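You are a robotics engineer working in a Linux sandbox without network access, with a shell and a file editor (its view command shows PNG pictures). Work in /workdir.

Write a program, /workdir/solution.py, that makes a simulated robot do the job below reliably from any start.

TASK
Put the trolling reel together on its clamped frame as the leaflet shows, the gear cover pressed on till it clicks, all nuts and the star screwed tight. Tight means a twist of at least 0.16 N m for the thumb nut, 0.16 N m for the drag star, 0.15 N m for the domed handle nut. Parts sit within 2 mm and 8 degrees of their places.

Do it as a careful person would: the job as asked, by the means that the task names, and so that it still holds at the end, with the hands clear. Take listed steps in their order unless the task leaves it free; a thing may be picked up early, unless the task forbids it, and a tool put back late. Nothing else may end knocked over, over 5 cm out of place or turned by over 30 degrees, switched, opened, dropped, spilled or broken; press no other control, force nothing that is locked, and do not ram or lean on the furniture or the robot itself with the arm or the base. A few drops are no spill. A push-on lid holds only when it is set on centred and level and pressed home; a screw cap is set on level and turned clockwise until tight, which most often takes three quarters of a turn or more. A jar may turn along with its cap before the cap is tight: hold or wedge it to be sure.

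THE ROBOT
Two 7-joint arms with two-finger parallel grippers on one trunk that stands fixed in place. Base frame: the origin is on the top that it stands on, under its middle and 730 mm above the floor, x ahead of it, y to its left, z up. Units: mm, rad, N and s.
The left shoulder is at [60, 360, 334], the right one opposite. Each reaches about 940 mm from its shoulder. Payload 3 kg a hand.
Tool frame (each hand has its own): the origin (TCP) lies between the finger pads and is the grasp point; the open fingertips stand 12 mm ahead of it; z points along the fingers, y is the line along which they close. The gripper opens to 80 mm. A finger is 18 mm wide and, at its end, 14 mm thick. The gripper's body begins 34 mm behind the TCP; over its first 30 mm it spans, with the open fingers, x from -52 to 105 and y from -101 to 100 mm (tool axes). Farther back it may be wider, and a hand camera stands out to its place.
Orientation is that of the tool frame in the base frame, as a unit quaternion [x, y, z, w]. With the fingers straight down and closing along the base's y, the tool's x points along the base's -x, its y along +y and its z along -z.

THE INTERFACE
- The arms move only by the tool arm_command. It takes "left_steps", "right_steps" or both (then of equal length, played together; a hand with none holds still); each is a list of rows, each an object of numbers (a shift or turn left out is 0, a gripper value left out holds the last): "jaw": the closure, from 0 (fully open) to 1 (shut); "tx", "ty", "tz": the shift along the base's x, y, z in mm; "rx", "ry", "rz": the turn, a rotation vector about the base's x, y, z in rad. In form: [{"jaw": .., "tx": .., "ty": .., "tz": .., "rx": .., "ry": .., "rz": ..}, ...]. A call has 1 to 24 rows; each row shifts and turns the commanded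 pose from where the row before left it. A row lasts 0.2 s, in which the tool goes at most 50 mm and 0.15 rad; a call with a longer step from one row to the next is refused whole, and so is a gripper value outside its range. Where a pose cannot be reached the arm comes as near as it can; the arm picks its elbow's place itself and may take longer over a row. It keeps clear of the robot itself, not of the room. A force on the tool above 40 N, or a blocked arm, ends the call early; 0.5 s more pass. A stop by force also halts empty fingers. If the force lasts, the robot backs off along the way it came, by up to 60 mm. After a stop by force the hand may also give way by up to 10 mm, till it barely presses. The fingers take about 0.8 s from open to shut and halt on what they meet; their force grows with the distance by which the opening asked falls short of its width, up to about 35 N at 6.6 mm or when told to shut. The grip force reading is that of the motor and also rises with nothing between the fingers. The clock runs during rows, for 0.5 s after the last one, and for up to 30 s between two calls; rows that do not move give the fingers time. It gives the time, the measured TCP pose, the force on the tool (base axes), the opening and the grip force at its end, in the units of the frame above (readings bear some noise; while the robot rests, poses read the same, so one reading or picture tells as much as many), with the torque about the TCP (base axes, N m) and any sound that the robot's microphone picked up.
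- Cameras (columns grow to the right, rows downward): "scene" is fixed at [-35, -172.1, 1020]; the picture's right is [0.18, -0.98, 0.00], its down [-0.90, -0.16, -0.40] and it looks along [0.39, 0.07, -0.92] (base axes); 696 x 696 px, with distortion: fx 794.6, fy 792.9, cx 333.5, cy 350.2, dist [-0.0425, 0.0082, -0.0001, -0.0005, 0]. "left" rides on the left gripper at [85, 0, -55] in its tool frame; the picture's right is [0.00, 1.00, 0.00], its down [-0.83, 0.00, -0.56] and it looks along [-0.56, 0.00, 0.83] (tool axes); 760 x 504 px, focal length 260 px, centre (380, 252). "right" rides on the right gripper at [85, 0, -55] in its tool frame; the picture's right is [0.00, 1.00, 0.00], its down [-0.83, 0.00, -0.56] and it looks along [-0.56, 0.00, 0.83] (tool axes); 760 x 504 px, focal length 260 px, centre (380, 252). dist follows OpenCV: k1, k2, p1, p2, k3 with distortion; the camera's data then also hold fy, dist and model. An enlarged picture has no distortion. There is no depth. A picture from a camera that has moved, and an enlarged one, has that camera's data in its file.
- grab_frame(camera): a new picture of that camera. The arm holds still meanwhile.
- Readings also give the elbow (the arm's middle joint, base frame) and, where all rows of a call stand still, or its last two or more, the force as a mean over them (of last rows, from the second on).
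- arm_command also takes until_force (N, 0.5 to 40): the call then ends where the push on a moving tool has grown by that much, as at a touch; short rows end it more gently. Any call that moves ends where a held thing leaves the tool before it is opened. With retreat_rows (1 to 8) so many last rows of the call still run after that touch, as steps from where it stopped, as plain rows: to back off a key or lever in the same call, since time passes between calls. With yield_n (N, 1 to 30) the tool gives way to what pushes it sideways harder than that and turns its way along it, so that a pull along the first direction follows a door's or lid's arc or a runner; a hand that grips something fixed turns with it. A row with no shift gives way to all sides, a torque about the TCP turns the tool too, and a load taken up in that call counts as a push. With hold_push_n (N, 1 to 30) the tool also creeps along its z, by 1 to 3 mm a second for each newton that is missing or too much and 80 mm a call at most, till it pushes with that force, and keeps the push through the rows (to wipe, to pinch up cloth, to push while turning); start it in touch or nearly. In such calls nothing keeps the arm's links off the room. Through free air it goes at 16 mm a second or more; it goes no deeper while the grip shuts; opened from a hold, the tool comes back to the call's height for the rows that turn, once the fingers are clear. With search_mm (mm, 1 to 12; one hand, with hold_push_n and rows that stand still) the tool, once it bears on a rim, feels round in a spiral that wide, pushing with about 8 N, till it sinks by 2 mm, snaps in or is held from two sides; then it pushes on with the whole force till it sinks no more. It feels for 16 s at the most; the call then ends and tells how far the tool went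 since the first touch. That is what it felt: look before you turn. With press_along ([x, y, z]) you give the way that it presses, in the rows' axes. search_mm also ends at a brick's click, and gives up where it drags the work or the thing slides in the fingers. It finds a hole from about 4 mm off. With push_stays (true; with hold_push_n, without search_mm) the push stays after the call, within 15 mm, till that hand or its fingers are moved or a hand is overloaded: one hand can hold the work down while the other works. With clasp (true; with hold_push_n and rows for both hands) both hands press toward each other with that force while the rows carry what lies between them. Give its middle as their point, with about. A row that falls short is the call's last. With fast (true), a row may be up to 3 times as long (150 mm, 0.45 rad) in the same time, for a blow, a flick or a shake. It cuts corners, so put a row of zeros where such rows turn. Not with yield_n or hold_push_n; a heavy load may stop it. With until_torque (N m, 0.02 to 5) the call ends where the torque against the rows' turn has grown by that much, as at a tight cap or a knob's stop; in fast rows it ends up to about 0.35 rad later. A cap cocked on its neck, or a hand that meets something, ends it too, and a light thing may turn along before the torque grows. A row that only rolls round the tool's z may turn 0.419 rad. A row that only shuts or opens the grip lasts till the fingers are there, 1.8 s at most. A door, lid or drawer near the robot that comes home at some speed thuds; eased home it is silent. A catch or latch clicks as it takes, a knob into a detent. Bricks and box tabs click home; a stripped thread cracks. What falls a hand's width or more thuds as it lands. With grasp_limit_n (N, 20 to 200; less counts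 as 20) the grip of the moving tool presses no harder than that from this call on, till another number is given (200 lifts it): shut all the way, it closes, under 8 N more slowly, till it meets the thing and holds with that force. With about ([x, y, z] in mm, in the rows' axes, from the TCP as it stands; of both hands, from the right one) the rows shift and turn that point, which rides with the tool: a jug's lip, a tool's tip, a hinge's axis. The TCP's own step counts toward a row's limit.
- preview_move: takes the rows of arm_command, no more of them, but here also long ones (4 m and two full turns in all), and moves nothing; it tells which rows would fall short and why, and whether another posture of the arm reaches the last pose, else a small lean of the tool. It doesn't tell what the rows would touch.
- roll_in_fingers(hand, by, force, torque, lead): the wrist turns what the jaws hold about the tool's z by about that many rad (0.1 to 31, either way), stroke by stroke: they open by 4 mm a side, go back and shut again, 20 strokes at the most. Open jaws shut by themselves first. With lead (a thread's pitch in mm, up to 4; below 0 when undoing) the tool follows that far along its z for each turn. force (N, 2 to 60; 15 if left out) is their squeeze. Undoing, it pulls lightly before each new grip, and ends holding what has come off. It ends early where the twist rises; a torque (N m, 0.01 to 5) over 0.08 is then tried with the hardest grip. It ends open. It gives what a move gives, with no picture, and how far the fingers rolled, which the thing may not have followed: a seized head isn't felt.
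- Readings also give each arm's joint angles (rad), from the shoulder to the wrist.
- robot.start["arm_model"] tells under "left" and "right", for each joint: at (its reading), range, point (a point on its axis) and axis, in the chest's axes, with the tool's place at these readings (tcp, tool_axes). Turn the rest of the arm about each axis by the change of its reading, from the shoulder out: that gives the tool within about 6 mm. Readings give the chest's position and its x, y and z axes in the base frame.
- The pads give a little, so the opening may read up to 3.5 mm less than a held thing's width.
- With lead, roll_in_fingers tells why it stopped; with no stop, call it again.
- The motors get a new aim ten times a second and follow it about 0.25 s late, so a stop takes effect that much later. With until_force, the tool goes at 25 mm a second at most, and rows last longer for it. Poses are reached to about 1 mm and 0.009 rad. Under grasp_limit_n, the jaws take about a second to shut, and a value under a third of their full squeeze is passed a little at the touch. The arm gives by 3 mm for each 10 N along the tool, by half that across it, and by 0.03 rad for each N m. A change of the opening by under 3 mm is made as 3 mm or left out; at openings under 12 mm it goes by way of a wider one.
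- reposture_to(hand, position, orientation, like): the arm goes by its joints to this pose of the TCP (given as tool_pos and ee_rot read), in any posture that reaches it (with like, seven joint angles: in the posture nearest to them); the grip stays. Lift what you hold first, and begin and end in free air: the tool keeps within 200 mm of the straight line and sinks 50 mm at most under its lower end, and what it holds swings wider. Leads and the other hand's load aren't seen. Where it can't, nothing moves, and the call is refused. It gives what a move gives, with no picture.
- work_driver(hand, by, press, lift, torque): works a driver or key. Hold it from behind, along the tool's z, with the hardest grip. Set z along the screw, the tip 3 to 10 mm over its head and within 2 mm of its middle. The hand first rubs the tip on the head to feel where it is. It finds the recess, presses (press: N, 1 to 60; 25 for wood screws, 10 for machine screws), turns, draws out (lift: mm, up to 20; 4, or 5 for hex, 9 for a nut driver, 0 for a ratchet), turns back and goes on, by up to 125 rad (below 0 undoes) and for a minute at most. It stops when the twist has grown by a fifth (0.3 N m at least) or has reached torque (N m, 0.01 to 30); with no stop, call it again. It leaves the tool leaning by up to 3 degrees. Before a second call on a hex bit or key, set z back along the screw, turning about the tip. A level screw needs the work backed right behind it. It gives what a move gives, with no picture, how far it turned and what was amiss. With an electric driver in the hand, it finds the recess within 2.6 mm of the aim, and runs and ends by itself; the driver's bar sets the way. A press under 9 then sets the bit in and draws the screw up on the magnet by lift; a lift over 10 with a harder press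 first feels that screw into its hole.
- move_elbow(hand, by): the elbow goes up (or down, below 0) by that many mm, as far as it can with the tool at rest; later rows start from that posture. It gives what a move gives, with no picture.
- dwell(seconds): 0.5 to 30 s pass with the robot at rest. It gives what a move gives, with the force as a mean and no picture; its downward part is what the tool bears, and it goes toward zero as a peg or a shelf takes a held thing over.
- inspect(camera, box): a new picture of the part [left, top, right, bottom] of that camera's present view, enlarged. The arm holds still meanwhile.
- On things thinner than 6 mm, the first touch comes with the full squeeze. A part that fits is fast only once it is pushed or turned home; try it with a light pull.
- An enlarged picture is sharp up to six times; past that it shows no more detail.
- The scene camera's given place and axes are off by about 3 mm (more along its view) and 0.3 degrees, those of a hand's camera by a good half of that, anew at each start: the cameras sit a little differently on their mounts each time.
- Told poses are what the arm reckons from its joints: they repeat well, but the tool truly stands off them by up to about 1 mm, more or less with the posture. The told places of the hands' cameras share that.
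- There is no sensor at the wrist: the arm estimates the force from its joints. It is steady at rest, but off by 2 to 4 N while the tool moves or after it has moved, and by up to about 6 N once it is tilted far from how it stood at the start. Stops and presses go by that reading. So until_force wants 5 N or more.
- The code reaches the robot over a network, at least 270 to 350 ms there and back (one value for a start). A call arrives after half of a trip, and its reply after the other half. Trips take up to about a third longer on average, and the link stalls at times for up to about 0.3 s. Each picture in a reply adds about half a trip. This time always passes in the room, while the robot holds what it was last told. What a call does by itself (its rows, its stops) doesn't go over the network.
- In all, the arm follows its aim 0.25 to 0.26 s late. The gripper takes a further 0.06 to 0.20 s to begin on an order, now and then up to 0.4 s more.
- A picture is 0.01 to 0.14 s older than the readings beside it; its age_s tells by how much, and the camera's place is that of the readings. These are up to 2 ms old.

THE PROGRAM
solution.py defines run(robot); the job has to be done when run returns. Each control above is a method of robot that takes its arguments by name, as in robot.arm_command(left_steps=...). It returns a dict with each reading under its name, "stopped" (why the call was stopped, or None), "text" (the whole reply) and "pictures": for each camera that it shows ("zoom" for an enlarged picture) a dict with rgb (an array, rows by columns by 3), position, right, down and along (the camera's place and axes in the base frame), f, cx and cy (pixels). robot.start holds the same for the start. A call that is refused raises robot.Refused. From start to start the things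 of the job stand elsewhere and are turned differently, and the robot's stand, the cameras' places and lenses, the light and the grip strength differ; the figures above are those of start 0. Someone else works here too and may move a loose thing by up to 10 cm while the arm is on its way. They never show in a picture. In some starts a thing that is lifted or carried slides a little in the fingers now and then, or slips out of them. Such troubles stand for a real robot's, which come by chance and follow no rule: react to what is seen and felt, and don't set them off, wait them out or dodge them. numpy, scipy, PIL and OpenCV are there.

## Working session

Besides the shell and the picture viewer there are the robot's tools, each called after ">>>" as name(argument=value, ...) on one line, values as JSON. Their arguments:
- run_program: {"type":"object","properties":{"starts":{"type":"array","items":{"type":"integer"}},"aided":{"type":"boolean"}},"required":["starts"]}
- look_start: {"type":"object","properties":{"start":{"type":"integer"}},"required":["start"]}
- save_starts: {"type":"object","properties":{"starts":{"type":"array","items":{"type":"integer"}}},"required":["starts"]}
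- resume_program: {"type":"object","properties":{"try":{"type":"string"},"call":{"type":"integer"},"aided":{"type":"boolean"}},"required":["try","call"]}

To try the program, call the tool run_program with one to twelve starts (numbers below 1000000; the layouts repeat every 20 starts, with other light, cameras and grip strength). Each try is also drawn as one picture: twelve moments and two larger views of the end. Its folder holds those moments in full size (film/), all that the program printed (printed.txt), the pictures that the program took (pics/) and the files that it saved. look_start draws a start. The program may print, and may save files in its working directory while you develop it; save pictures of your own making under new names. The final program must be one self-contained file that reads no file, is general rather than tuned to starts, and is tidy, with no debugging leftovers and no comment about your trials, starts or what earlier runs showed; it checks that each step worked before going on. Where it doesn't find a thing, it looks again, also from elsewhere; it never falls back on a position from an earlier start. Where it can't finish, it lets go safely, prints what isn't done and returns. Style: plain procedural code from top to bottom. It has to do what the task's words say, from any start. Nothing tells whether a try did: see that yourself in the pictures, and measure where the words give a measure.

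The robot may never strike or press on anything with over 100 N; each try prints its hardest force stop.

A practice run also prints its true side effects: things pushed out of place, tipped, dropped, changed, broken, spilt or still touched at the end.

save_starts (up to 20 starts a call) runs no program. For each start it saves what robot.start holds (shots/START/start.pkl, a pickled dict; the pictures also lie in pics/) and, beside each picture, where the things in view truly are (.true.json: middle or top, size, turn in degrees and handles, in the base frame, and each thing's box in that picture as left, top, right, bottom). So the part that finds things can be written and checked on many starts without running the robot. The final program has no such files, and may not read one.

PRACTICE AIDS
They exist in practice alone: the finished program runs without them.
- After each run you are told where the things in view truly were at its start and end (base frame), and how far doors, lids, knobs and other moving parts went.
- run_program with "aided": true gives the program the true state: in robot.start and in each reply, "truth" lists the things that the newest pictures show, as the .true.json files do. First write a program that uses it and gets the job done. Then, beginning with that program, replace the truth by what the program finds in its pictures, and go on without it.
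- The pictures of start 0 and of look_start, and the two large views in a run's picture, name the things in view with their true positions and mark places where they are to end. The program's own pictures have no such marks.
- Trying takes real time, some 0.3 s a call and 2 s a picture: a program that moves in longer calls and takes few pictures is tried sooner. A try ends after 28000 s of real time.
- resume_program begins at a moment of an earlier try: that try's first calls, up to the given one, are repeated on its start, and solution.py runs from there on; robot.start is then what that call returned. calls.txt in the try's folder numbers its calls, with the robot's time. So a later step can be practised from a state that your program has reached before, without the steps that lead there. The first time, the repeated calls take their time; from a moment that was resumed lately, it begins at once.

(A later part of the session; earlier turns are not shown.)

>>> run_program(starts=[212,213,214,215,216,217,218,219,220,221,222,223], aided=false)

```text
start 212: the program ran to its end; ended at 2463 s after 1204 calls; force stops 0; side effects: none; picture: runs/040_start212/film.png
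truly, at the start (base frame, mm): reel pillar middle [415.0, 100.0, 36.0], turned -90.0 degrees; reel pillar middle [415.0, 165.0, 36.0], turned -90.0 degrees; reel foot middle [447.0, 228.0, 28.0], turned -47.0 degrees; wound reel spool middle [427.0, -355.0, 54.0], turned -142.0 degrees; reel head plate middle [447.0, -205.0, 43.0], turned -93.0 degrees; small pinion middle [483.0, -39.0, 7.0], turned 130.0 degrees; main gear middle [330.0, -347.0, 19.0], turned -90.0 degrees; black drag washer middle [350.0, 100.0, 19.0], turned -90.0 degrees; steel washer middle [287.0, 133.0, 9.0], turned -114.0 degrees; white spacer sleeve middle [344.0, -148.0, 16.0], turned -1.0 degrees; reel handle middle [153.0, -106.0, 15.0], turned 76.0 degrees; thumb nut middle [371.0, 228.0, 7.0], turned -100.0 degrees; thumb nut middle [562.0, 178.0, 7.0], turned -44.0 degrees; thumb nut middle [101.0, 137.0, 7.0], turned 10.0 degrees; gear cover middle [54.0, -169.0, 12.0], turned -143.0 degrees; drag star middle [330.0, -260.0, 19.0], turned -90.0 degrees
truly, at the end (base frame, mm): reel pillar middle [349.0, 25.0, 58.0], turned -98.0 degrees; reel pillar middle [348.0, -75.0, 58.0], turned -24.0 degrees; reel foot middle [284.0, -25.0, 58.0], turned -90.0 degrees; wound reel spool middle [340.0, -25.0, 67.0], turned -127.0 degrees; reel head plate middle [340.0, -25.0, 121.0], turned -90.0 degrees; small pinion middle [340.0, -25.0, 101.0], turned 159.0 degrees; white spacer sleeve middle [370.0, -25.0, 119.0], turned 35.0 degrees; reel handle middle [370.0, -25.0, 156.0], turned 89.0 degrees; thumb nut middle [349.0, -75.0, 101.0], turned 87.0 degrees; thumb nut middle [289.0, -25.0, 101.0], turned -101.0 degrees; thumb nut middle [349.0, 25.0, 101.0], turned 116.0 degrees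; gear cover middle [362.0, -25.0, 106.0], turned -90.0 degrees; drag star middle [370.0, -25.0, 133.0], turned -97.0 degrees; domed handle nut middle [370.0, -25.0, 155.0], turned 20.0 degrees; wire brush middle [370.0, -620.0, 170.0], turned -88.0 degrees
Setback: the hand was stopped: stopped in row 2 (right hand): the held thing left the tool; the commanded pose is now the measured one.
Setback: the pillar is not in the hand as it should be.
The reel is put together.

start 213: the program ran to its end; ended at 2652 s after 1239 calls; force stops 0; side effects: none; picture: runs/040_start213/film.png
truly, at the start (base frame, mm): reel pillar middle [415.0, -100.0, 36.0], turned -90.0 degrees; reel pillar middle [415.0, -35.0, 36.0], turned -90.0 degrees; reel foot middle [140.0, -41.0, 28.0], turned 137.0 degrees; wound reel spool middle [223.0, -393.0, 54.0], turned 77.0 degrees; reel head plate middle [445.0, -393.0, 43.0], turned -90.0 degrees; small pinion middle [200.0, -283.0, 7.0], turned 0.0 degrees; main gear middle [330.0, -547.0, 19.0], turned -90.0 degrees; black drag washer middle [350.0, -100.0, 19.0], turned -90.0 degrees; steel washer middle [268.0, -88.0, 9.0], turned -70.0 degrees; white spacer sleeve middle [414.0, -548.0, 16.0], turned 1.0 degrees; reel handle middle [188.0, -483.0, 22.0], turned -173.0 degrees; thumb nut middle [483.0, -162.0, 7.0], turned 142.0 degrees; thumb nut middle [558.0, 0.0, 7.0], turned 49.0 degrees; thumb nut middle [502.0, 26.0, 7.0], turned 117.0 degrees; gear cover middle [334.0, -350.0, 20.0], turned -14.0 degrees; drag star middle [330.0, -460.0, 19.0], turned -90.0 degrees
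truly, at the end (base frame, mm): reel pillar middle [349.0, -174.0, 58.0], turned -62.0 degrees; reel pillar middle [348.0, -275.0, 58.0], turned -71.0 degrees; reel foot middle [284.0, -225.0, 58.0], turned -89.0 degrees; reel head plate middle [340.0, -225.0, 121.0], turned -90.0 degrees; black drag washer middle [371.0, -225.0, 107.0], turned -105.0 degrees; white spacer sleeve middle [370.0, -225.0, 119.0], turned -14.0 degrees; reel handle middle [370.0, -225.0, 156.0], turned 89.0 degrees; thumb nut middle [349.0, -175.0, 101.0], turned 107.0 degrees; thumb nut middle [289.0, -225.0, 101.0], turned 88.0 degrees; thumb nut middle [349.0, -275.0, 101.0], turned -15.0 degrees; gear cover middle [362.0, -225.0, 106.0], turned -89.0 degrees; drag star middle [370.0, -225.0, 133.0], turned -62.0 degrees; domed handle nut middle [370.0, -225.0, 155.0], turned 70.0 degrees
Setback: the fingers met something on their way down to the main gear.
The reel is put together.

start 214: the program ran to its end; ended at 2517 s after 1178 calls; force stops 0; side effects: none; picture: runs/040_start214/film.png
truly, at the start (base frame, mm): reel pillar middle [415.0, 100.0, 36.0], turned -90.0 degrees; reel pillar middle [415.0, 165.0, 36.0], turned -90.0 degrees; reel foot middle [258.0, 141.0, 36.0], turned 32.0 degrees; wound reel spool middle [450.0, -330.0, 56.0], turned -90.0 degrees; reel head plate middle [448.0, -208.0, 43.0], turned -87.0 degrees; small pinion middle [371.0, 249.0, 7.0], turned -39.0 degrees; main gear middle [330.0, -347.0, 19.0], turned -90.0 degrees; black drag washer middle [350.0, 100.0, 19.0], turned -90.0 degrees; steel washer middle [326.0, 174.0, 9.0], turned -88.0 degrees; white spacer sleeve middle [118.0, -217.0, 8.0], turned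 79.0 degrees; reel handle middle [153.0, -83.0, 15.0], turned 154.0 degrees; thumb nut middle [191.0, 36.0, 7.0], turned 165.0 degrees; thumb nut middle [472.0, 50.0, 7.0], turned 23.0 degrees; thumb nut middle [275.0, -224.0, 15.0], turned 101.0 degrees; gear cover middle [312.0, -147.0, 20.0], turned 96.0 degrees; drag star middle [330.0, -260.0, 19.0], turned -90.0 degrees
truly, at the end (base frame, mm): reel pillar middle [349.0, 25.0, 58.0], turned -115.0 degrees; reel pillar middle [348.0, -75.0, 58.0], turned -147.0 degrees; reel foot middle [284.0, -25.0, 58.0], turned -90.0 degrees; wound reel spool middle [340.0, -25.0, 67.0], turned -45.0 degrees; reel head plate middle [340.0, -25.0, 121.0], turned -90.0 degrees; small pinion middle [340.0, -25.0, 101.0], turned -123.0 degrees; main gear middle [370.0, -25.0, 101.0], turned -10.0 degrees; black drag washer middle [370.0, -25.0, 107.0], turned -88.0 degrees; steel washer middle [369.0, -25.0, 110.0], turned -129.0 degrees; white spacer sleeve middle [371.0, -24.0, 119.0], turned 114.0 degrees; reel handle middle [370.0, -25.0, 156.0], turned -91.0 degrees; thumb nut middle [289.0, -25.0, 101.0], turned 162.0 degrees; thumb nut middle [349.0, -75.0, 101.0], turned 67.0 degrees; thumb nut middle [349.0, 25.0, 101.0], turned 139.0 degrees; gear cover middle [362.0, -25.0, 106.0], turned -91.0 degrees; drag star middle [370.0, -25.0, 133.0], turned -97.0 degrees
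Setback: the thumb nut has moved.
Setback: the thumb nut is not where it was seen.
The reel is put together.

start 215: the program ran to its end; ended at 2227 s after 1082 calls; force stops 0; side effects: none; picture: runs/040_start215/film.png
truly, at the start (base frame, mm): reel pillar middle [415.0, 100.0, 36.0], turned -90.0 degrees; reel pillar middle [415.0, 165.0, 36.0], turned -90.0 degrees; reel foot middle [236.0, -105.0, 28.0], turned -6.0 degrees; wound reel spool middle [450.0, -330.0, 56.0], turned -90.0 degrees; reel head plate middle [445.0, -193.0, 43.0], turned -90.0 degrees; small pinion middle [226.0, 246.0, 7.0], turned 20.0 degrees; main gear middle [330.0, -347.0, 19.0], turned -90.0 degrees; black drag washer middle [350.0, 100.0, 19.0], turned -90.0 degrees; steel washer middle [276.0, 159.0, 9.0], turned -76.0 degrees; white spacer sleeve middle [242.0, -331.0, 16.0], turned 79.0 degrees; reel handle middle [311.0, -198.0, 23.0], turned -177.0 degrees; thumb nut middle [260.0, -151.0, 15.0], turned 166.0 degrees; thumb nut middle [274.0, 75.0, 15.0], turned 47.0 degrees; thumb nut middle [98.0, 38.0, 7.0], turned 137.0 degrees; gear cover middle [176.0, -8.0, 12.0], turned 114.0 degrees; drag star middle [330.0, -260.0, 19.0], turned -90.0 degrees
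truly, at the end (base frame, mm): reel pillar middle [348.0, 25.0, 58.0], turned -111.0 degrees; reel pillar middle [348.0, -75.0, 58.0], turned -92.0 degrees; reel foot middle [284.0, -25.0, 58.0], turned -89.0 degrees; wound reel spool middle [340.0, -25.0, 67.0], turned 13.0 degrees; reel head plate middle [340.0, -25.0, 121.0], turned -90.0 degrees; reel handle middle [370.0, -26.0, 156.0], turned 89.0 degrees; thumb nut middle [349.0, 25.0, 101.0], turned 33.0 degrees; thumb nut middle [289.0, -25.0, 101.0], turned -5.0 degrees; thumb nut middle [349.0, -75.0, 101.0], turned 42.0 degrees; gear cover middle [362.0, -25.0, 106.0], turned -90.0 degrees; drag star middle [370.0, -25.0, 133.0], turned -95.0 degrees; domed handle nut middle [370.0, -25.0, 155.0], turned 35.0 degrees; wire brush middle [370.0, -620.0, 170.0], turned -88.0 degrees
The reel is put together.

start 216: the program ran to its end; ended at 2818 s after 1398 calls; force stops 0; side effects: none; picture: runs/040_start216/film.png
truly, at the start (base frame, mm): reel pillar middle [415.0, 100.0, 36.0], turned -90.0 degrees; reel pillar middle [415.0, 165.0, 36.0], turned -90.0 degrees; reel foot middle [280.0, 143.0, 36.0], turned -96.0 degrees; wound reel spool middle [450.0, -330.0, 56.0], turned -90.0 degrees; reel head plate middle [437.0, -210.0, 43.0], turned -90.0 degrees; small pinion middle [316.0, 212.0, 7.0], turned 22.0 degrees; main gear middle [330.0, -347.0, 19.0], turned -90.0 degrees; black drag washer middle [350.0, 100.0, 19.0], turned -90.0 degrees; steel washer middle [350.0, 165.0, 18.0], turned -90.0 degrees; white spacer sleeve middle [348.0, -115.0, 15.0], turned -178.0 degrees; reel handle middle [219.0, -246.0, 23.0], turned -25.0 degrees; thumb nut middle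 [293.0, 272.0, 15.0], turned 159.0 degrees; thumb nut middle [460.0, -64.0, 7.0], turned 64.0 degrees; thumb nut middle [100.0, 13.0, 7.0], turned -7.0 degrees; gear cover middle [167.0, 13.0, 12.0], turned -17.0 degrees; drag star middle [330.0, -260.0, 19.0], turned -90.0 degrees
truly, at the end (base frame, mm): reel pillar middle [349.0, -76.0, 58.0], turned -83.0 degrees; reel foot middle [284.0, -25.0, 58.0], turned -90.0 degrees; wound reel spool middle [340.0, -25.0, 67.0], turned 0.0 degrees; reel head plate middle [340.0, -25.0, 121.0], turned -90.0 degrees; reel handle middle [370.0, -25.0, 156.0], turned -92.0 degrees; thumb nut middle [289.0, -25.0, 101.0], turned 114.0 degrees; thumb nut middle [349.0, 25.0, 101.0], turned -6.0 degrees; thumb nut middle [349.0, -75.0, 101.0], turned -53.0 degrees; gear cover middle [362.0, -25.0, 106.0], turned -90.0 degrees; drag star middle [370.0, -25.0, 133.0], turned -4.0 degrees; domed handle nut middle [370.0, -25.0, 155.0], turned -83.0 degrees; wire brush middle [370.0, -620.0, 170.0], turned -88.0 degrees
Setback: the thumb nut is not where it was seen.
Setback: the hand was stopped: stopped in row 4 (right hand): the held thing left the tool; the commanded pose is now the measured one.
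The reel is put together.

start 217: the program ran to its end; ended at 2237 s after 1099 calls; force stops 0; side effects: none; picture: runs/040_start217/film.png
truly, at the start (base frame, mm): reel pillar middle [415.0, 100.0, 36.0], turned -90.0 degrees; reel pillar middle [415.0, 165.0, 36.0], turned -90.0 degrees; reel foot middle [406.0, 233.0, 28.0], turned 8.0 degrees; wound reel spool middle [459.0, -46.0, 45.0], turned -178.0 degrees; reel head plate middle [440.0, -224.0, 43.0], turned -93.0 degrees; small pinion middle [599.0, 161.0, 7.0], turned 152.0 degrees; main gear middle [330.0, -347.0, 19.0], turned -90.0 degrees; black drag washer middle [350.0, 100.0, 19.0], turned -90.0 degrees; steel washer middle [350.0, 165.0, 18.0], turned -90.0 degrees; white spacer sleeve middle [263.0, -293.0, 16.0], turned -179.0 degrees; reel handle middle [178.0, 63.0, 15.0], turned -27.0 degrees; thumb nut middle [514.0, 236.0, 7.0], turned 13.0 degrees; thumb nut middle [165.0, -51.0, 7.0], turned 107.0 degrees; thumb nut middle [305.0, -180.0, 15.0], turned -15.0 degrees; drag star middle [330.0, -260.0, 19.0], turned -90.0 degrees; domed handle nut middle [413.0, -318.0, 17.0], turned 58.0 degrees
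truly, at the end (base frame, mm): reel pillar middle [349.0, 25.0, 58.0], turned -98.0 degrees; reel pillar middle [348.0, -75.0, 58.0], turned -129.0 degrees; reel foot middle [284.0, -25.0, 58.0], turned -90.0 degrees; wound reel spool middle [340.0, -25.0, 67.0], turned -160.0 degrees; reel head plate middle [340.0, -25.0, 121.0], turned -90.0 degrees; small pinion middle [340.0, -24.0, 101.0], turned -125.0 degrees; white spacer sleeve middle [371.0, -25.0, 119.0], turned -100.0 degrees; reel handle middle [370.0, -25.0, 156.0], turned 89.0 degrees; thumb nut middle [289.0, -25.0, 101.0], turned -32.0 degrees; thumb nut middle [349.0, 25.0, 101.0], turned 152.0 degrees; thumb nut middle [349.0, -75.0, 101.0], turned -31.0 degrees; gear cover middle [362.0, -25.0, 106.0], turned -87.0 degrees; drag star middle [370.0, -25.0, 133.0], turned -25.0 degrees; domed handle nut middle [370.0, -25.0, 155.0], turned 58.0 degrees; wire brush middle [370.0, -620.0, 170.0], turned -88.0 degrees; rusty steel plate middle [490.0, -620.0, 154.0], turned -87.0 degrees
Setback: there is no clear way for the hand.
The reel is put together.

start 218: the program ran to its end; ended at 3141 s after 1475 calls; force stops 0; side effects: none; picture: runs/040_start218/film.png
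truly, at the start (base frame, mm): reel pillar middle [415.0, 100.0, 36.0], turned -90.0 degrees; reel pillar middle [415.0, 165.0, 36.0], turned -90.0 degrees; reel foot middle [382.0, 252.0, 28.0], turned -11.0 degrees; wound reel spool middle [419.0, -317.0, 54.0], turned -89.0 degrees; reel head plate middle [437.0, -191.0, 43.0], turned -90.0 degrees; small pinion middle [97.0, 36.0, 7.0], turned 65.0 degrees; main gear middle [330.0, -347.0, 19.0], turned -90.0 degrees; black drag washer middle [350.0, 100.0, 19.0], turned -90.0 degrees; steel washer middle [289.0, 137.0, 9.0], turned -118.0 degrees; white spacer sleeve middle [202.0, -197.0, 16.0], turned -29.0 degrees; reel handle middle [220.0, -107.0, 23.0], turned -57.0 degrees; thumb nut middle [205.0, -4.0, 7.0], turned 32.0 degrees; thumb nut middle [153.0, 186.0, 7.0], turned 175.0 degrees; thumb nut middle [479.0, 21.0, 7.0], turned -129.0 degrees; gear cover middle [467.0, -50.0, 12.0], turned -84.0 degrees; drag star middle [330.0, -260.0, 19.0], turned -90.0 degrees
truly, at the end (base frame, mm): reel pillar middle [349.0, -76.0, 58.0], turned -82.0 degrees; reel pillar middle [348.0, 25.0, 58.0], turned -125.0 degrees; reel foot middle [284.0, -25.0, 58.0], turned -90.0 degrees; wound reel spool middle [340.0, -25.0, 67.0], turned 1.0 degrees; reel head plate middle [340.0, -25.0, 121.0], turned -90.0 degrees; main gear middle [370.0, -25.0, 101.0], turned -1.0 degrees; black drag washer middle [371.0, -25.0, 107.0], turned -120.0 degrees; white spacer sleeve middle [370.0, -25.0, 119.0], turned 37.0 degrees; reel handle middle [370.0, -25.0, 156.0], turned -91.0 degrees; thumb nut middle [349.0, -75.0, 101.0], turned 52.0 degrees; thumb nut middle [289.0, -25.0, 101.0], turned 163.0 degrees;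 thumb nut middle [349.0, 25.0, 101.0], turned -1.0 degrees; gear cover middle [362.0, -25.0, 106.0], turned -89.0 degrees; drag star middle [370.0, -25.0, 133.0], turned -95.0 degrees; domed handle nut middle [370.0, -25.0, 155.0], turned 55.0 degrees; wire brush middle [370.0, -620.0, 170.0], turned -88.0 degrees
Setback: the cover is not where it was seen.
Setback: the hand was stopped: stopped in row 3 (left hand): the held thing left the tool; the commanded pose is now the measured one.
Setback: the hand was stopped: stopped in row 3 (right hand): the held thing left the tool; the commanded pose is now the measured one.
Setback: the handle is not where it was seen.
Setback: the handle is not where it was seen.
The reel is put together.

start 219: the program ran to its end; ended at 2181 s after 1073 calls; force stops 0; side effects: none; picture: runs/040_start219/film.png
truly, at the start (base frame, mm): reel pillar middle [415.0, 100.0, 36.0], turned -90.0 degrees; reel pillar middle [415.0, 165.0, 36.0], turned -90.0 degrees; reel foot middle [445.0, 193.0, 36.0], turned -92.0 degrees; wound reel spool middle [237.0, -114.0, 51.0], turned 173.0 degrees; reel head plate middle [451.0, -186.0, 43.0], turned -91.0 degrees; small pinion middle [42.0, 106.0, 7.0], turned -151.0 degrees; main gear middle [330.0, -347.0, 19.0], turned -90.0 degrees; black drag washer middle [350.0, 100.0, 19.0], turned -90.0 degrees; steel washer middle [326.0, 170.0, 9.0], turned -100.0 degrees; white spacer sleeve middle [176.0, -288.0, 7.0], turned -87.0 degrees; reel handle middle [137.0, -193.0, 15.0], turned 48.0 degrees; thumb nut middle [258.0, 125.0, 15.0], turned 9.0 degrees; thumb nut middle [469.0, 121.0, 15.0], turned 159.0 degrees; thumb nut middle [172.0, 56.0,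 7.0], turned -124.0 degrees; gear cover middle [121.0, -55.0, 12.0], turned 37.0 degrees; drag star middle [330.0, -260.0, 19.0], turned -90.0 degrees
truly, at the end (base frame, mm): reel pillar middle [349.0, 25.0, 58.0], turned -115.0 degrees; reel pillar middle [348.0, -76.0, 58.0], turned -72.0 degrees; reel foot middle [284.0, -25.0, 58.0], turned -90.0 degrees; reel head plate middle [340.0, -25.0, 121.0], turned -90.0 degrees; white spacer sleeve middle [371.0, -25.0, 119.0], turned -116.0 degrees; reel handle middle [370.0, -25.0, 156.0], turned 89.0 degrees; thumb nut middle [349.0, -75.0, 101.0], turned 160.0 degrees; thumb nut middle [289.0, -25.0, 101.0], turned 154.0 degrees; thumb nut middle [349.0, 25.0, 101.0], turned -111.0 degrees; gear cover middle [362.0, -25.0, 106.0], turned -90.0 degrees; drag star middle [370.0, -25.0, 133.0], turned -21.0 degrees; domed handle nut middle [370.0, -25.0, 155.0], turned 127.0 degrees; wire brush middle [370.0, -620.0, 170.0], turned -88.0 degrees
The reel is put together.

start 220: the program ran to its end; ended at 2225 s after 1085 calls; force stops 1, the hardest at 40 N; side effects: none; picture: runs/040_start220/film.png
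truly, at the start (base frame, mm): reel pillar middle [415.0, 100.0, 36.0], turned -90.0 degrees; reel pillar middle [415.0, 165.0, 36.0], turned -90.0 degrees; reel foot middle [534.0, 174.0, 28.0], turned -138.0 degrees; wound reel spool middle [450.0, -330.0, 56.0], turned -90.0 degrees; reel head plate middle [445.0, -197.0, 43.0], turned -90.0 degrees; main gear middle [330.0, -347.0, 19.0], turned -90.0 degrees; black drag washer middle [350.0, 100.0, 19.0], turned -90.0 degrees; white spacer sleeve middle [260.0, -235.0, 16.0], turned 151.0 degrees; reel handle middle [134.0, -25.0, 15.0], turned -179.0 degrees; thumb nut middle [207.0, -183.0, 15.0], turned -35.0 degrees; thumb nut middle [287.0, -194.0, 15.0], turned 17.0 degrees; thumb nut middle [86.0, 41.0, 7.0], turned 12.0 degrees; gear cover middle [468.0, -7.0, 12.0], turned 6.0 degrees; drag star middle [330.0, -260.0, 19.0], turned -90.0 degrees; leaflet middle [624.0, -95.0, 133.0], turned -90.0 degrees; wire brush middle [370.0, -620.0, 170.0], turned -88.0 degrees
truly, at the end (base frame, mm): reel pillar middle [348.0, 25.0, 58.0], turned -97.0 degrees; reel pillar middle [349.0, -75.0, 58.0], turned -62.0 degrees; reel foot middle [284.0, -25.0, 58.0], turned -90.0 degrees; wound reel spool middle [340.0, -25.0, 67.0], turned -36.0 degrees; reel head plate middle [340.0, -25.0, 121.0], turned -90.0 degrees; white spacer sleeve middle [370.0, -25.0, 119.0], turned 156.0 degrees; reel handle middle [370.0, -25.0, 156.0], turned -91.0 degrees; thumb nut middle [349.0, 25.0, 101.0], turned 100.0 degrees; thumb nut middle [349.0, -75.0, 101.0], turned -1.0 degrees; thumb nut middle [289.0, -25.0, 101.0], turned 125.0 degrees; gear cover middle [362.0, -24.0, 106.0], turned -92.0 degrees; drag star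 middle [370.0, -25.0, 133.0], turned -82.0 degrees; domed handle nut middle [370.0, -25.0, 155.0], turned 71.0 degrees; wire brush middle [370.0, -620.0, 170.0], turned -88.0 degrees
The reel is put together.

start 221: the program ran to its end; ended at 2323 s after 1088 calls; force stops 0; side effects: none; picture: runs/040_start221/film.png
truly, at the start (base frame, mm): reel pillar middle [415.0, 100.0, 36.0], turned -90.0 degrees; reel pillar middle [415.0, 165.0, 36.0], turned -90.0 degrees; reel foot middle [482.0, 148.0, 36.0], turned -49.0 degrees; wound reel spool middle [450.0, -330.0, 56.0], turned -90.0 degrees; reel head plate middle [440.0, -186.0, 43.0], turned -83.0 degrees; small pinion middle [489.0, 227.0, 7.0], turned 89.0 degrees; main gear middle [330.0, -347.0, 19.0], turned -90.0 degrees; black drag washer middle [350.0, 100.0, 19.0], turned -90.0 degrees; steel washer middle [374.0, 161.0, 9.0], turned -89.0 degrees; white spacer sleeve middle [275.0, -269.0, 16.0], turned 80.0 degrees; reel handle middle [239.0, -47.0, 15.0], turned -88.0 degrees; thumb nut middle [256.0, 151.0, 15.0], turned -130.0 degrees; thumb nut middle [207.0, 240.0, 7.0], turned -47.0 degrees; thumb nut middle [170.0, 59.0, 7.0], turned -86.0 degrees; gear cover middle [119.0, -97.0, 12.0], turned 79.0 degrees; drag star middle [330.0, -260.0, 19.0], turned -90.0 degrees
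truly, at the end (base frame, mm): reel pillar middle [349.0, 25.0, 58.0], turned -111.0 degrees; reel pillar middle [349.0, -75.0, 58.0], turned -67.0 degrees; reel foot middle [284.0, -25.0, 58.0], turned -90.0 degrees; wound reel spool middle [340.0, -25.0, 67.0], turned -21.0 degrees; reel head plate middle [340.0, -25.0, 121.0], turned -90.0 degrees; small pinion middle [339.0, -25.0, 101.0], turned 20.0 degrees; white spacer sleeve middle [369.0, -25.0, 119.0], turned 83.0 degrees; reel handle middle [369.0, -25.0, 156.0], turned -91.0 degrees; thumb nut middle [289.0, -25.0, 101.0], turned -122.0 degrees; thumb nut middle [349.0, -75.0, 101.0], turned 90.0 degrees; thumb nut middle [349.0, 25.0, 101.0], turned -25.0 degrees; gear cover middle [362.0, -25.0, 106.0], turned -90.0 degrees; drag star middle [370.0, -25.0, 133.0], turned -81.0 degrees; domed handle nut middle [370.0, -25.0, 155.0], turned -147.0 degrees; wire brush middle [370.0, -620.0, 170.0], turned -88.0 degrees
The reel is put together.

start 222: the program ran to its end; ended at 2556 s after 1208 calls; force stops 1, the hardest at 40 N; side effects: none; picture: runs/040_start222/film.png
truly, at the start (base frame, mm): reel pillar middle [415.0, 100.0, 36.0], turned -90.0 degrees; reel pillar middle [415.0, 165.0, 36.0], turned -90.0 degrees; reel foot middle [213.0, 118.0, 36.0], turned 167.0 degrees; wound reel spool middle [450.0, -330.0, 56.0], turned -90.0 degrees; reel head plate middle [448.0, -185.0, 43.0], turned -90.0 degrees; small pinion middle [456.0, 24.0, 7.0], turned -166.0 degrees; main gear middle [330.0, -347.0, 19.0], turned -90.0 degrees; black drag washer middle [350.0, 100.0, 19.0], turned -90.0 degrees; steel washer middle [283.0, 106.0, 9.0], turned -86.0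 degrees; white spacer sleeve middle [248.0, -313.0, 16.0], turned -50.0 degrees; reel handle middle [281.0, -203.0, 17.0], turned -97.0 degrees; thumb nut middle [454.0, -45.0, 7.0], turned -173.0 degrees; thumb nut middle [179.0, -107.0, 7.0], turned 119.0 degrees; thumb nut middle [493.0, -89.0, 7.0], turned 25.0 degrees; gear cover middle [334.0, -171.0, 20.0], turned -88.0 degrees; drag star middle [330.0, -260.0, 19.0], turned -90.0 degrees
truly, at the end (base frame, mm): reel pillar middle [349.0, -75.0, 58.0], turned -70.0 degrees; reel pillar middle [349.0, 25.0, 58.0], turned -71.0 degrees; reel foot middle [284.0, -25.0, 58.0], turned -90.0 degrees; wound reel spool middle [340.0, -25.0, 67.0], turned -15.0 degrees; reel head plate middle [340.0, -25.0, 121.0], turned -90.0 degrees; small pinion middle [340.0, -25.0, 101.0], turned 168.0 degrees; white spacer sleeve middle [370.0, -25.0, 119.0], turned -41.0 degrees; reel handle middle [370.0, -26.0, 156.0], turned -90.0 degrees; thumb nut middle [289.0, -25.0, 101.0], turned -170.0 degrees; thumb nut middle [349.0, -75.0, 101.0], turned 33.0 degrees; thumb nut middle [349.0, 25.0, 101.0], turned 123.0 degrees; gear cover middle [362.0, -25.0, 106.0], turned -92.0 degrees; drag star middle [370.0, -25.0, 133.0], turned -23.0 degrees; domed handle nut middle [370.0, -25.0, 155.0], turned -117.0 degrees; wire brush middle [370.0, -620.0, 170.0], turned -88.0 degrees
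Setback: the fingers met something on their way down to the domed nut.
The reel is put together.

start 223: the program ran to its end; ended at 2323 s after 1079 calls; force stops 0; side effects: none; picture: runs/040_start223/film.png
truly, at the start (base frame, mm): reel pillar middle [415.0, -100.0, 36.0], turned -90.0 degrees; reel pillar middle [415.0, -35.0, 36.0], turned -90.0 degrees; reel foot middle [446.0, -204.0, 28.0], turned 155.0 degrees; wound reel spool middle [426.0, -558.0, 54.0], turned 60.0 degrees; reel head plate middle [447.0, -383.0, 43.0], turned -93.0 degrees; small pinion middle [150.0, -213.0, 7.0], turned -149.0 degrees; main gear middle [330.0, -547.0, 19.0], turned -90.0 degrees; black drag washer middle [350.0, -100.0, 19.0], turned -90.0 degrees; steel washer middle [278.0, -33.0, 9.0], turned -88.0 degrees; white spacer sleeve middle [205.0, -551.0, 16.0], turned 50.0 degrees; reel handle middle [225.0, -484.0, 23.0], turned -148.0 degrees; thumb nut middle [442.0, 29.0, 7.0], turned 178.0 degrees; thumb nut middle [512.0, -13.0, 15.0], turned 83.0 degrees; thumb nut middle [129.0, -74.0, 7.0], turned -3.0 degrees; gear cover middle [222.0, -196.0, 12.0], turned 18.0 degrees; drag star middle [330.0, -460.0, 19.0], turned -90.0 degrees
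truly, at the end (base frame, mm): reel pillar middle [349.0, -275.0, 58.0], turned -73.0 degrees; reel pillar middle [349.0, -175.0, 58.0], turned -107.0 degrees; reel foot middle [284.0, -225.0, 58.0], turned -89.0 degrees; wound reel spool middle [340.0, -225.0, 67.0], turned 90.0 degrees; reel head plate middle [340.0, -225.0, 121.0], turned -90.0 degrees; reel handle middle [370.0, -225.0, 156.0], turned -90.0 degrees; thumb nut middle [289.0, -225.0, 101.0], turned 154.0 degrees; thumb nut middle [349.0, -275.0, 101.0], turned -2.0 degrees; thumb nut middle [349.0, -175.0, 101.0], turned 135.0 degrees; gear cover middle [362.0, -225.0, 106.0], turned -90.0 degrees; drag star middle [370.0, -225.0, 133.0], turned -46.0 degrees; domed handle nut middle [370.0, -225.0, 155.0], turned -150.0 degrees
The reel is put together.
```

```bash
cd /workdir; ls runs/040_start212 runs/040_start212/film; head -5 runs/040_start212/calls.txt | cut -c1-250; grep -c roll_in runs/040_start2*/calls.txt; grep roll_in runs/040_start212/calls.txt | head -20 | cut -c1-260; python3 -c "
from PIL import Image
import glob
for f in sorted(glob.glob('runs/040_start212/film/*'))[-4:]: print(f, Image.open(f).size)
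print(Image.open('runs/040_start212/film.png').size)"
```

```text
runs/040_start212:
calls.txt
film
film.png
pics
printed.txt
solution.py

runs/040_start212/film:
00_0s.png
01_54s.png
02_106s.png
03_211s.png
04_372s.png
05_572s.png
06_890s.png
07_1110s.png
08_1372s.png
09_1688s.png
10_2079s.png
11_2463s.png
1 0.8 s preview_move
2 6.4 s arm_command
3 8.0 s arm_command
4 9.9 s move_elbow
5 10.4 s preview_move
runs/040_start212/calls.txt:17
runs/040_start213/calls.txt:12
runs/040_start214/calls.txt:10
runs/040_start215/calls.txt:13
runs/040_start216/calls.txt:14
runs/040_start217/calls.txt:11
runs/040_start218/calls.txt:10
runs/040_start219/calls.txt:11
runs/040_start220/calls.txt:12
runs/040_start221/calls.txt:16
runs/040_start222/calls.txt:10
runs/040_start223/calls.txt:10
485 948.0 s roll_in_fingers
584 1166.5 s roll_in_fingers
681 1372.2 s roll_in_fingers
684 1381.5 s roll_in_fingers
687 1390.5 s roll_in_fingers
690 1399.8 s roll_in_fingers
693 1409.2 s roll_in_fingers
696 1418.3 s roll_in_fingers
699 1427.7 s roll_in_fingers
702 1446.4 s roll_in_fingers
1059 2149.6 s roll_in_fingers
1062 2159.1 s roll_in_fingers
1065 2168.7 s roll_in_fingers
1068 2178.2 s roll_in_fingers
1071 2187.7 s roll_in_fingers
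1074 2205.8 s roll_in_fingers
1190 2440.8 s roll_in_fingers
runs/040_start212/film/08_1372s.png (640, 400)
runs/040_start212/film/09_1688s.png (640, 400)
runs/040_start212/film/10_2079s.png (640, 400)
runs/040_start212/film/11_2463s.png (640, 400)
(1280, 1000)
```

View /workdir/runs/040_start214/film.png

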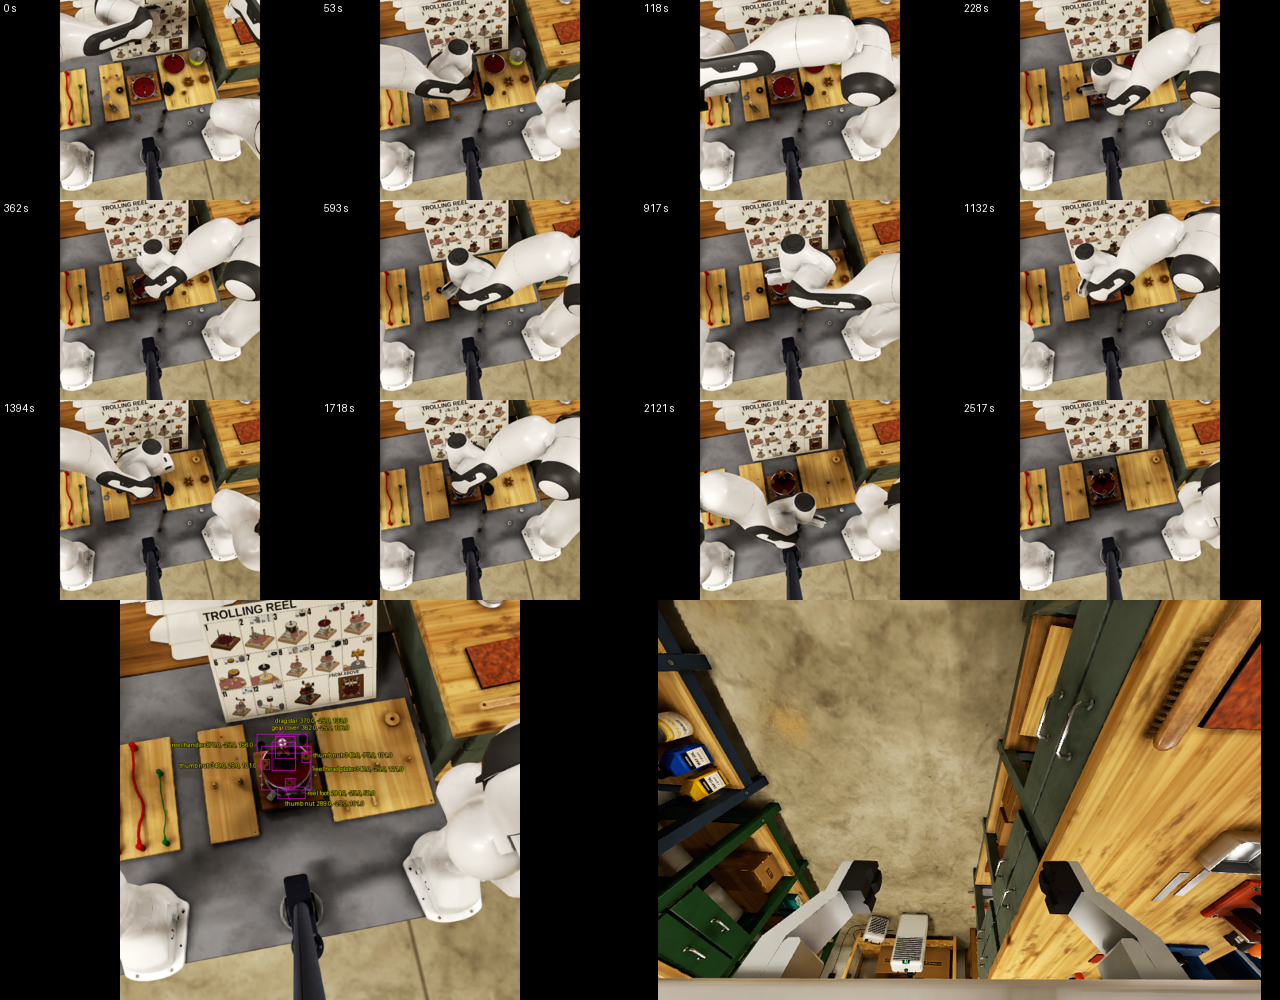

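```bash
cd /workdir; ls runs/040_start212/pics | tail -4; python3 - <<'EOF'
import glob,cv2,numpy as np,re
T=[];S=[]
for n in range(212,224):
    fs=sorted(glob.glob(f'runs/040_start{n}/pics/*.png')+glob.glob(f'runs/040_start{n}/pics/*.jpg'),key=lambda f:int(re.match(r'\d+',f.split('/')[-1]).group()))
    im=cv2.resize(cv2.imread(fs[-1]),(400,266));im=(255*(im/255.)**.7).astype(np.uint8);cv2.putText(im,str(n),(4,20),0,.7,(0,255,255),2);T.append(im)
    s=cv2.imread(sorted(glob.glob(f'runs/040_start{n}/film/*'))[-1])[:,120:520].copy();cv2.putText(s,str(n),(4,20),0,.7,(0,255,255),2);S.append(s)
    L=[l.split() for l in open(f'runs/040_start{n}/calls.txt')]
    out=[];prev=-99
    for i,l in enumerate(L):
        if l[3]=='roll_in_fingers':
            if i-prev>10: out.append([])
            out[-1].append(round(float(l[1])-float(L[i-1][1])));prev=i
    print(n,len(fs),out)
cv2.imwrite('v/a.png',np.vstack([np.hstack(T[i:i+4]) for i in (0,4,8)]))
cv2.imwrite('v/b.png',np.vstack([np.hstack(S[i:i+4]) for i in (0,4,8)]))
EOF
```

```text
992_zoom.json
992_zoom.png
995_zoom.json
995_zoom.png
212 154 [[14], [13], [7, 7, 6, 7, 7, 6, 7, 16], [7, 7, 7, 7, 7, 15], [13]]
213 156 [[7, 14], [12], [13], [7, 7, 7, 7, 7, 7, 15], [12]]
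214 154 [[13], [13], [13], [7, 7, 7, 7, 7, 15], [13]]
215 136 [[12], [12], [13], [7, 7, 7, 7, 7, 7, 7, 7, 15], [12]]
216 181 [[12], [14], [7, 7, 6, 14], [7, 7, 7, 7, 7, 7, 15], [12]]
217 142 [[13], [13], [13], [7, 7, 7, 7, 7, 7, 15], [13]]
218 218 [[12], [12], [13], [7, 7, 7, 7, 7, 15], [12]]
219 136 [[12], [15], [13], [7, 6, 7, 7, 7, 7, 15], [12]]
220 140 [[15], [7, 7, 13], [14], [7, 7, 7, 7, 7, 15], [13]]
221 140 [[7, 6, 6, 15], [6, 16], [16, 13], [7, 7, 7, 7, 7, 16], [7, 14]]
222 158 [[13], [12], [14], [7, 7, 7, 7, 7, 15], [13]]
223 136 [[12], [12], [14], [7, 7, 7, 7, 7, 15], [12]]
```

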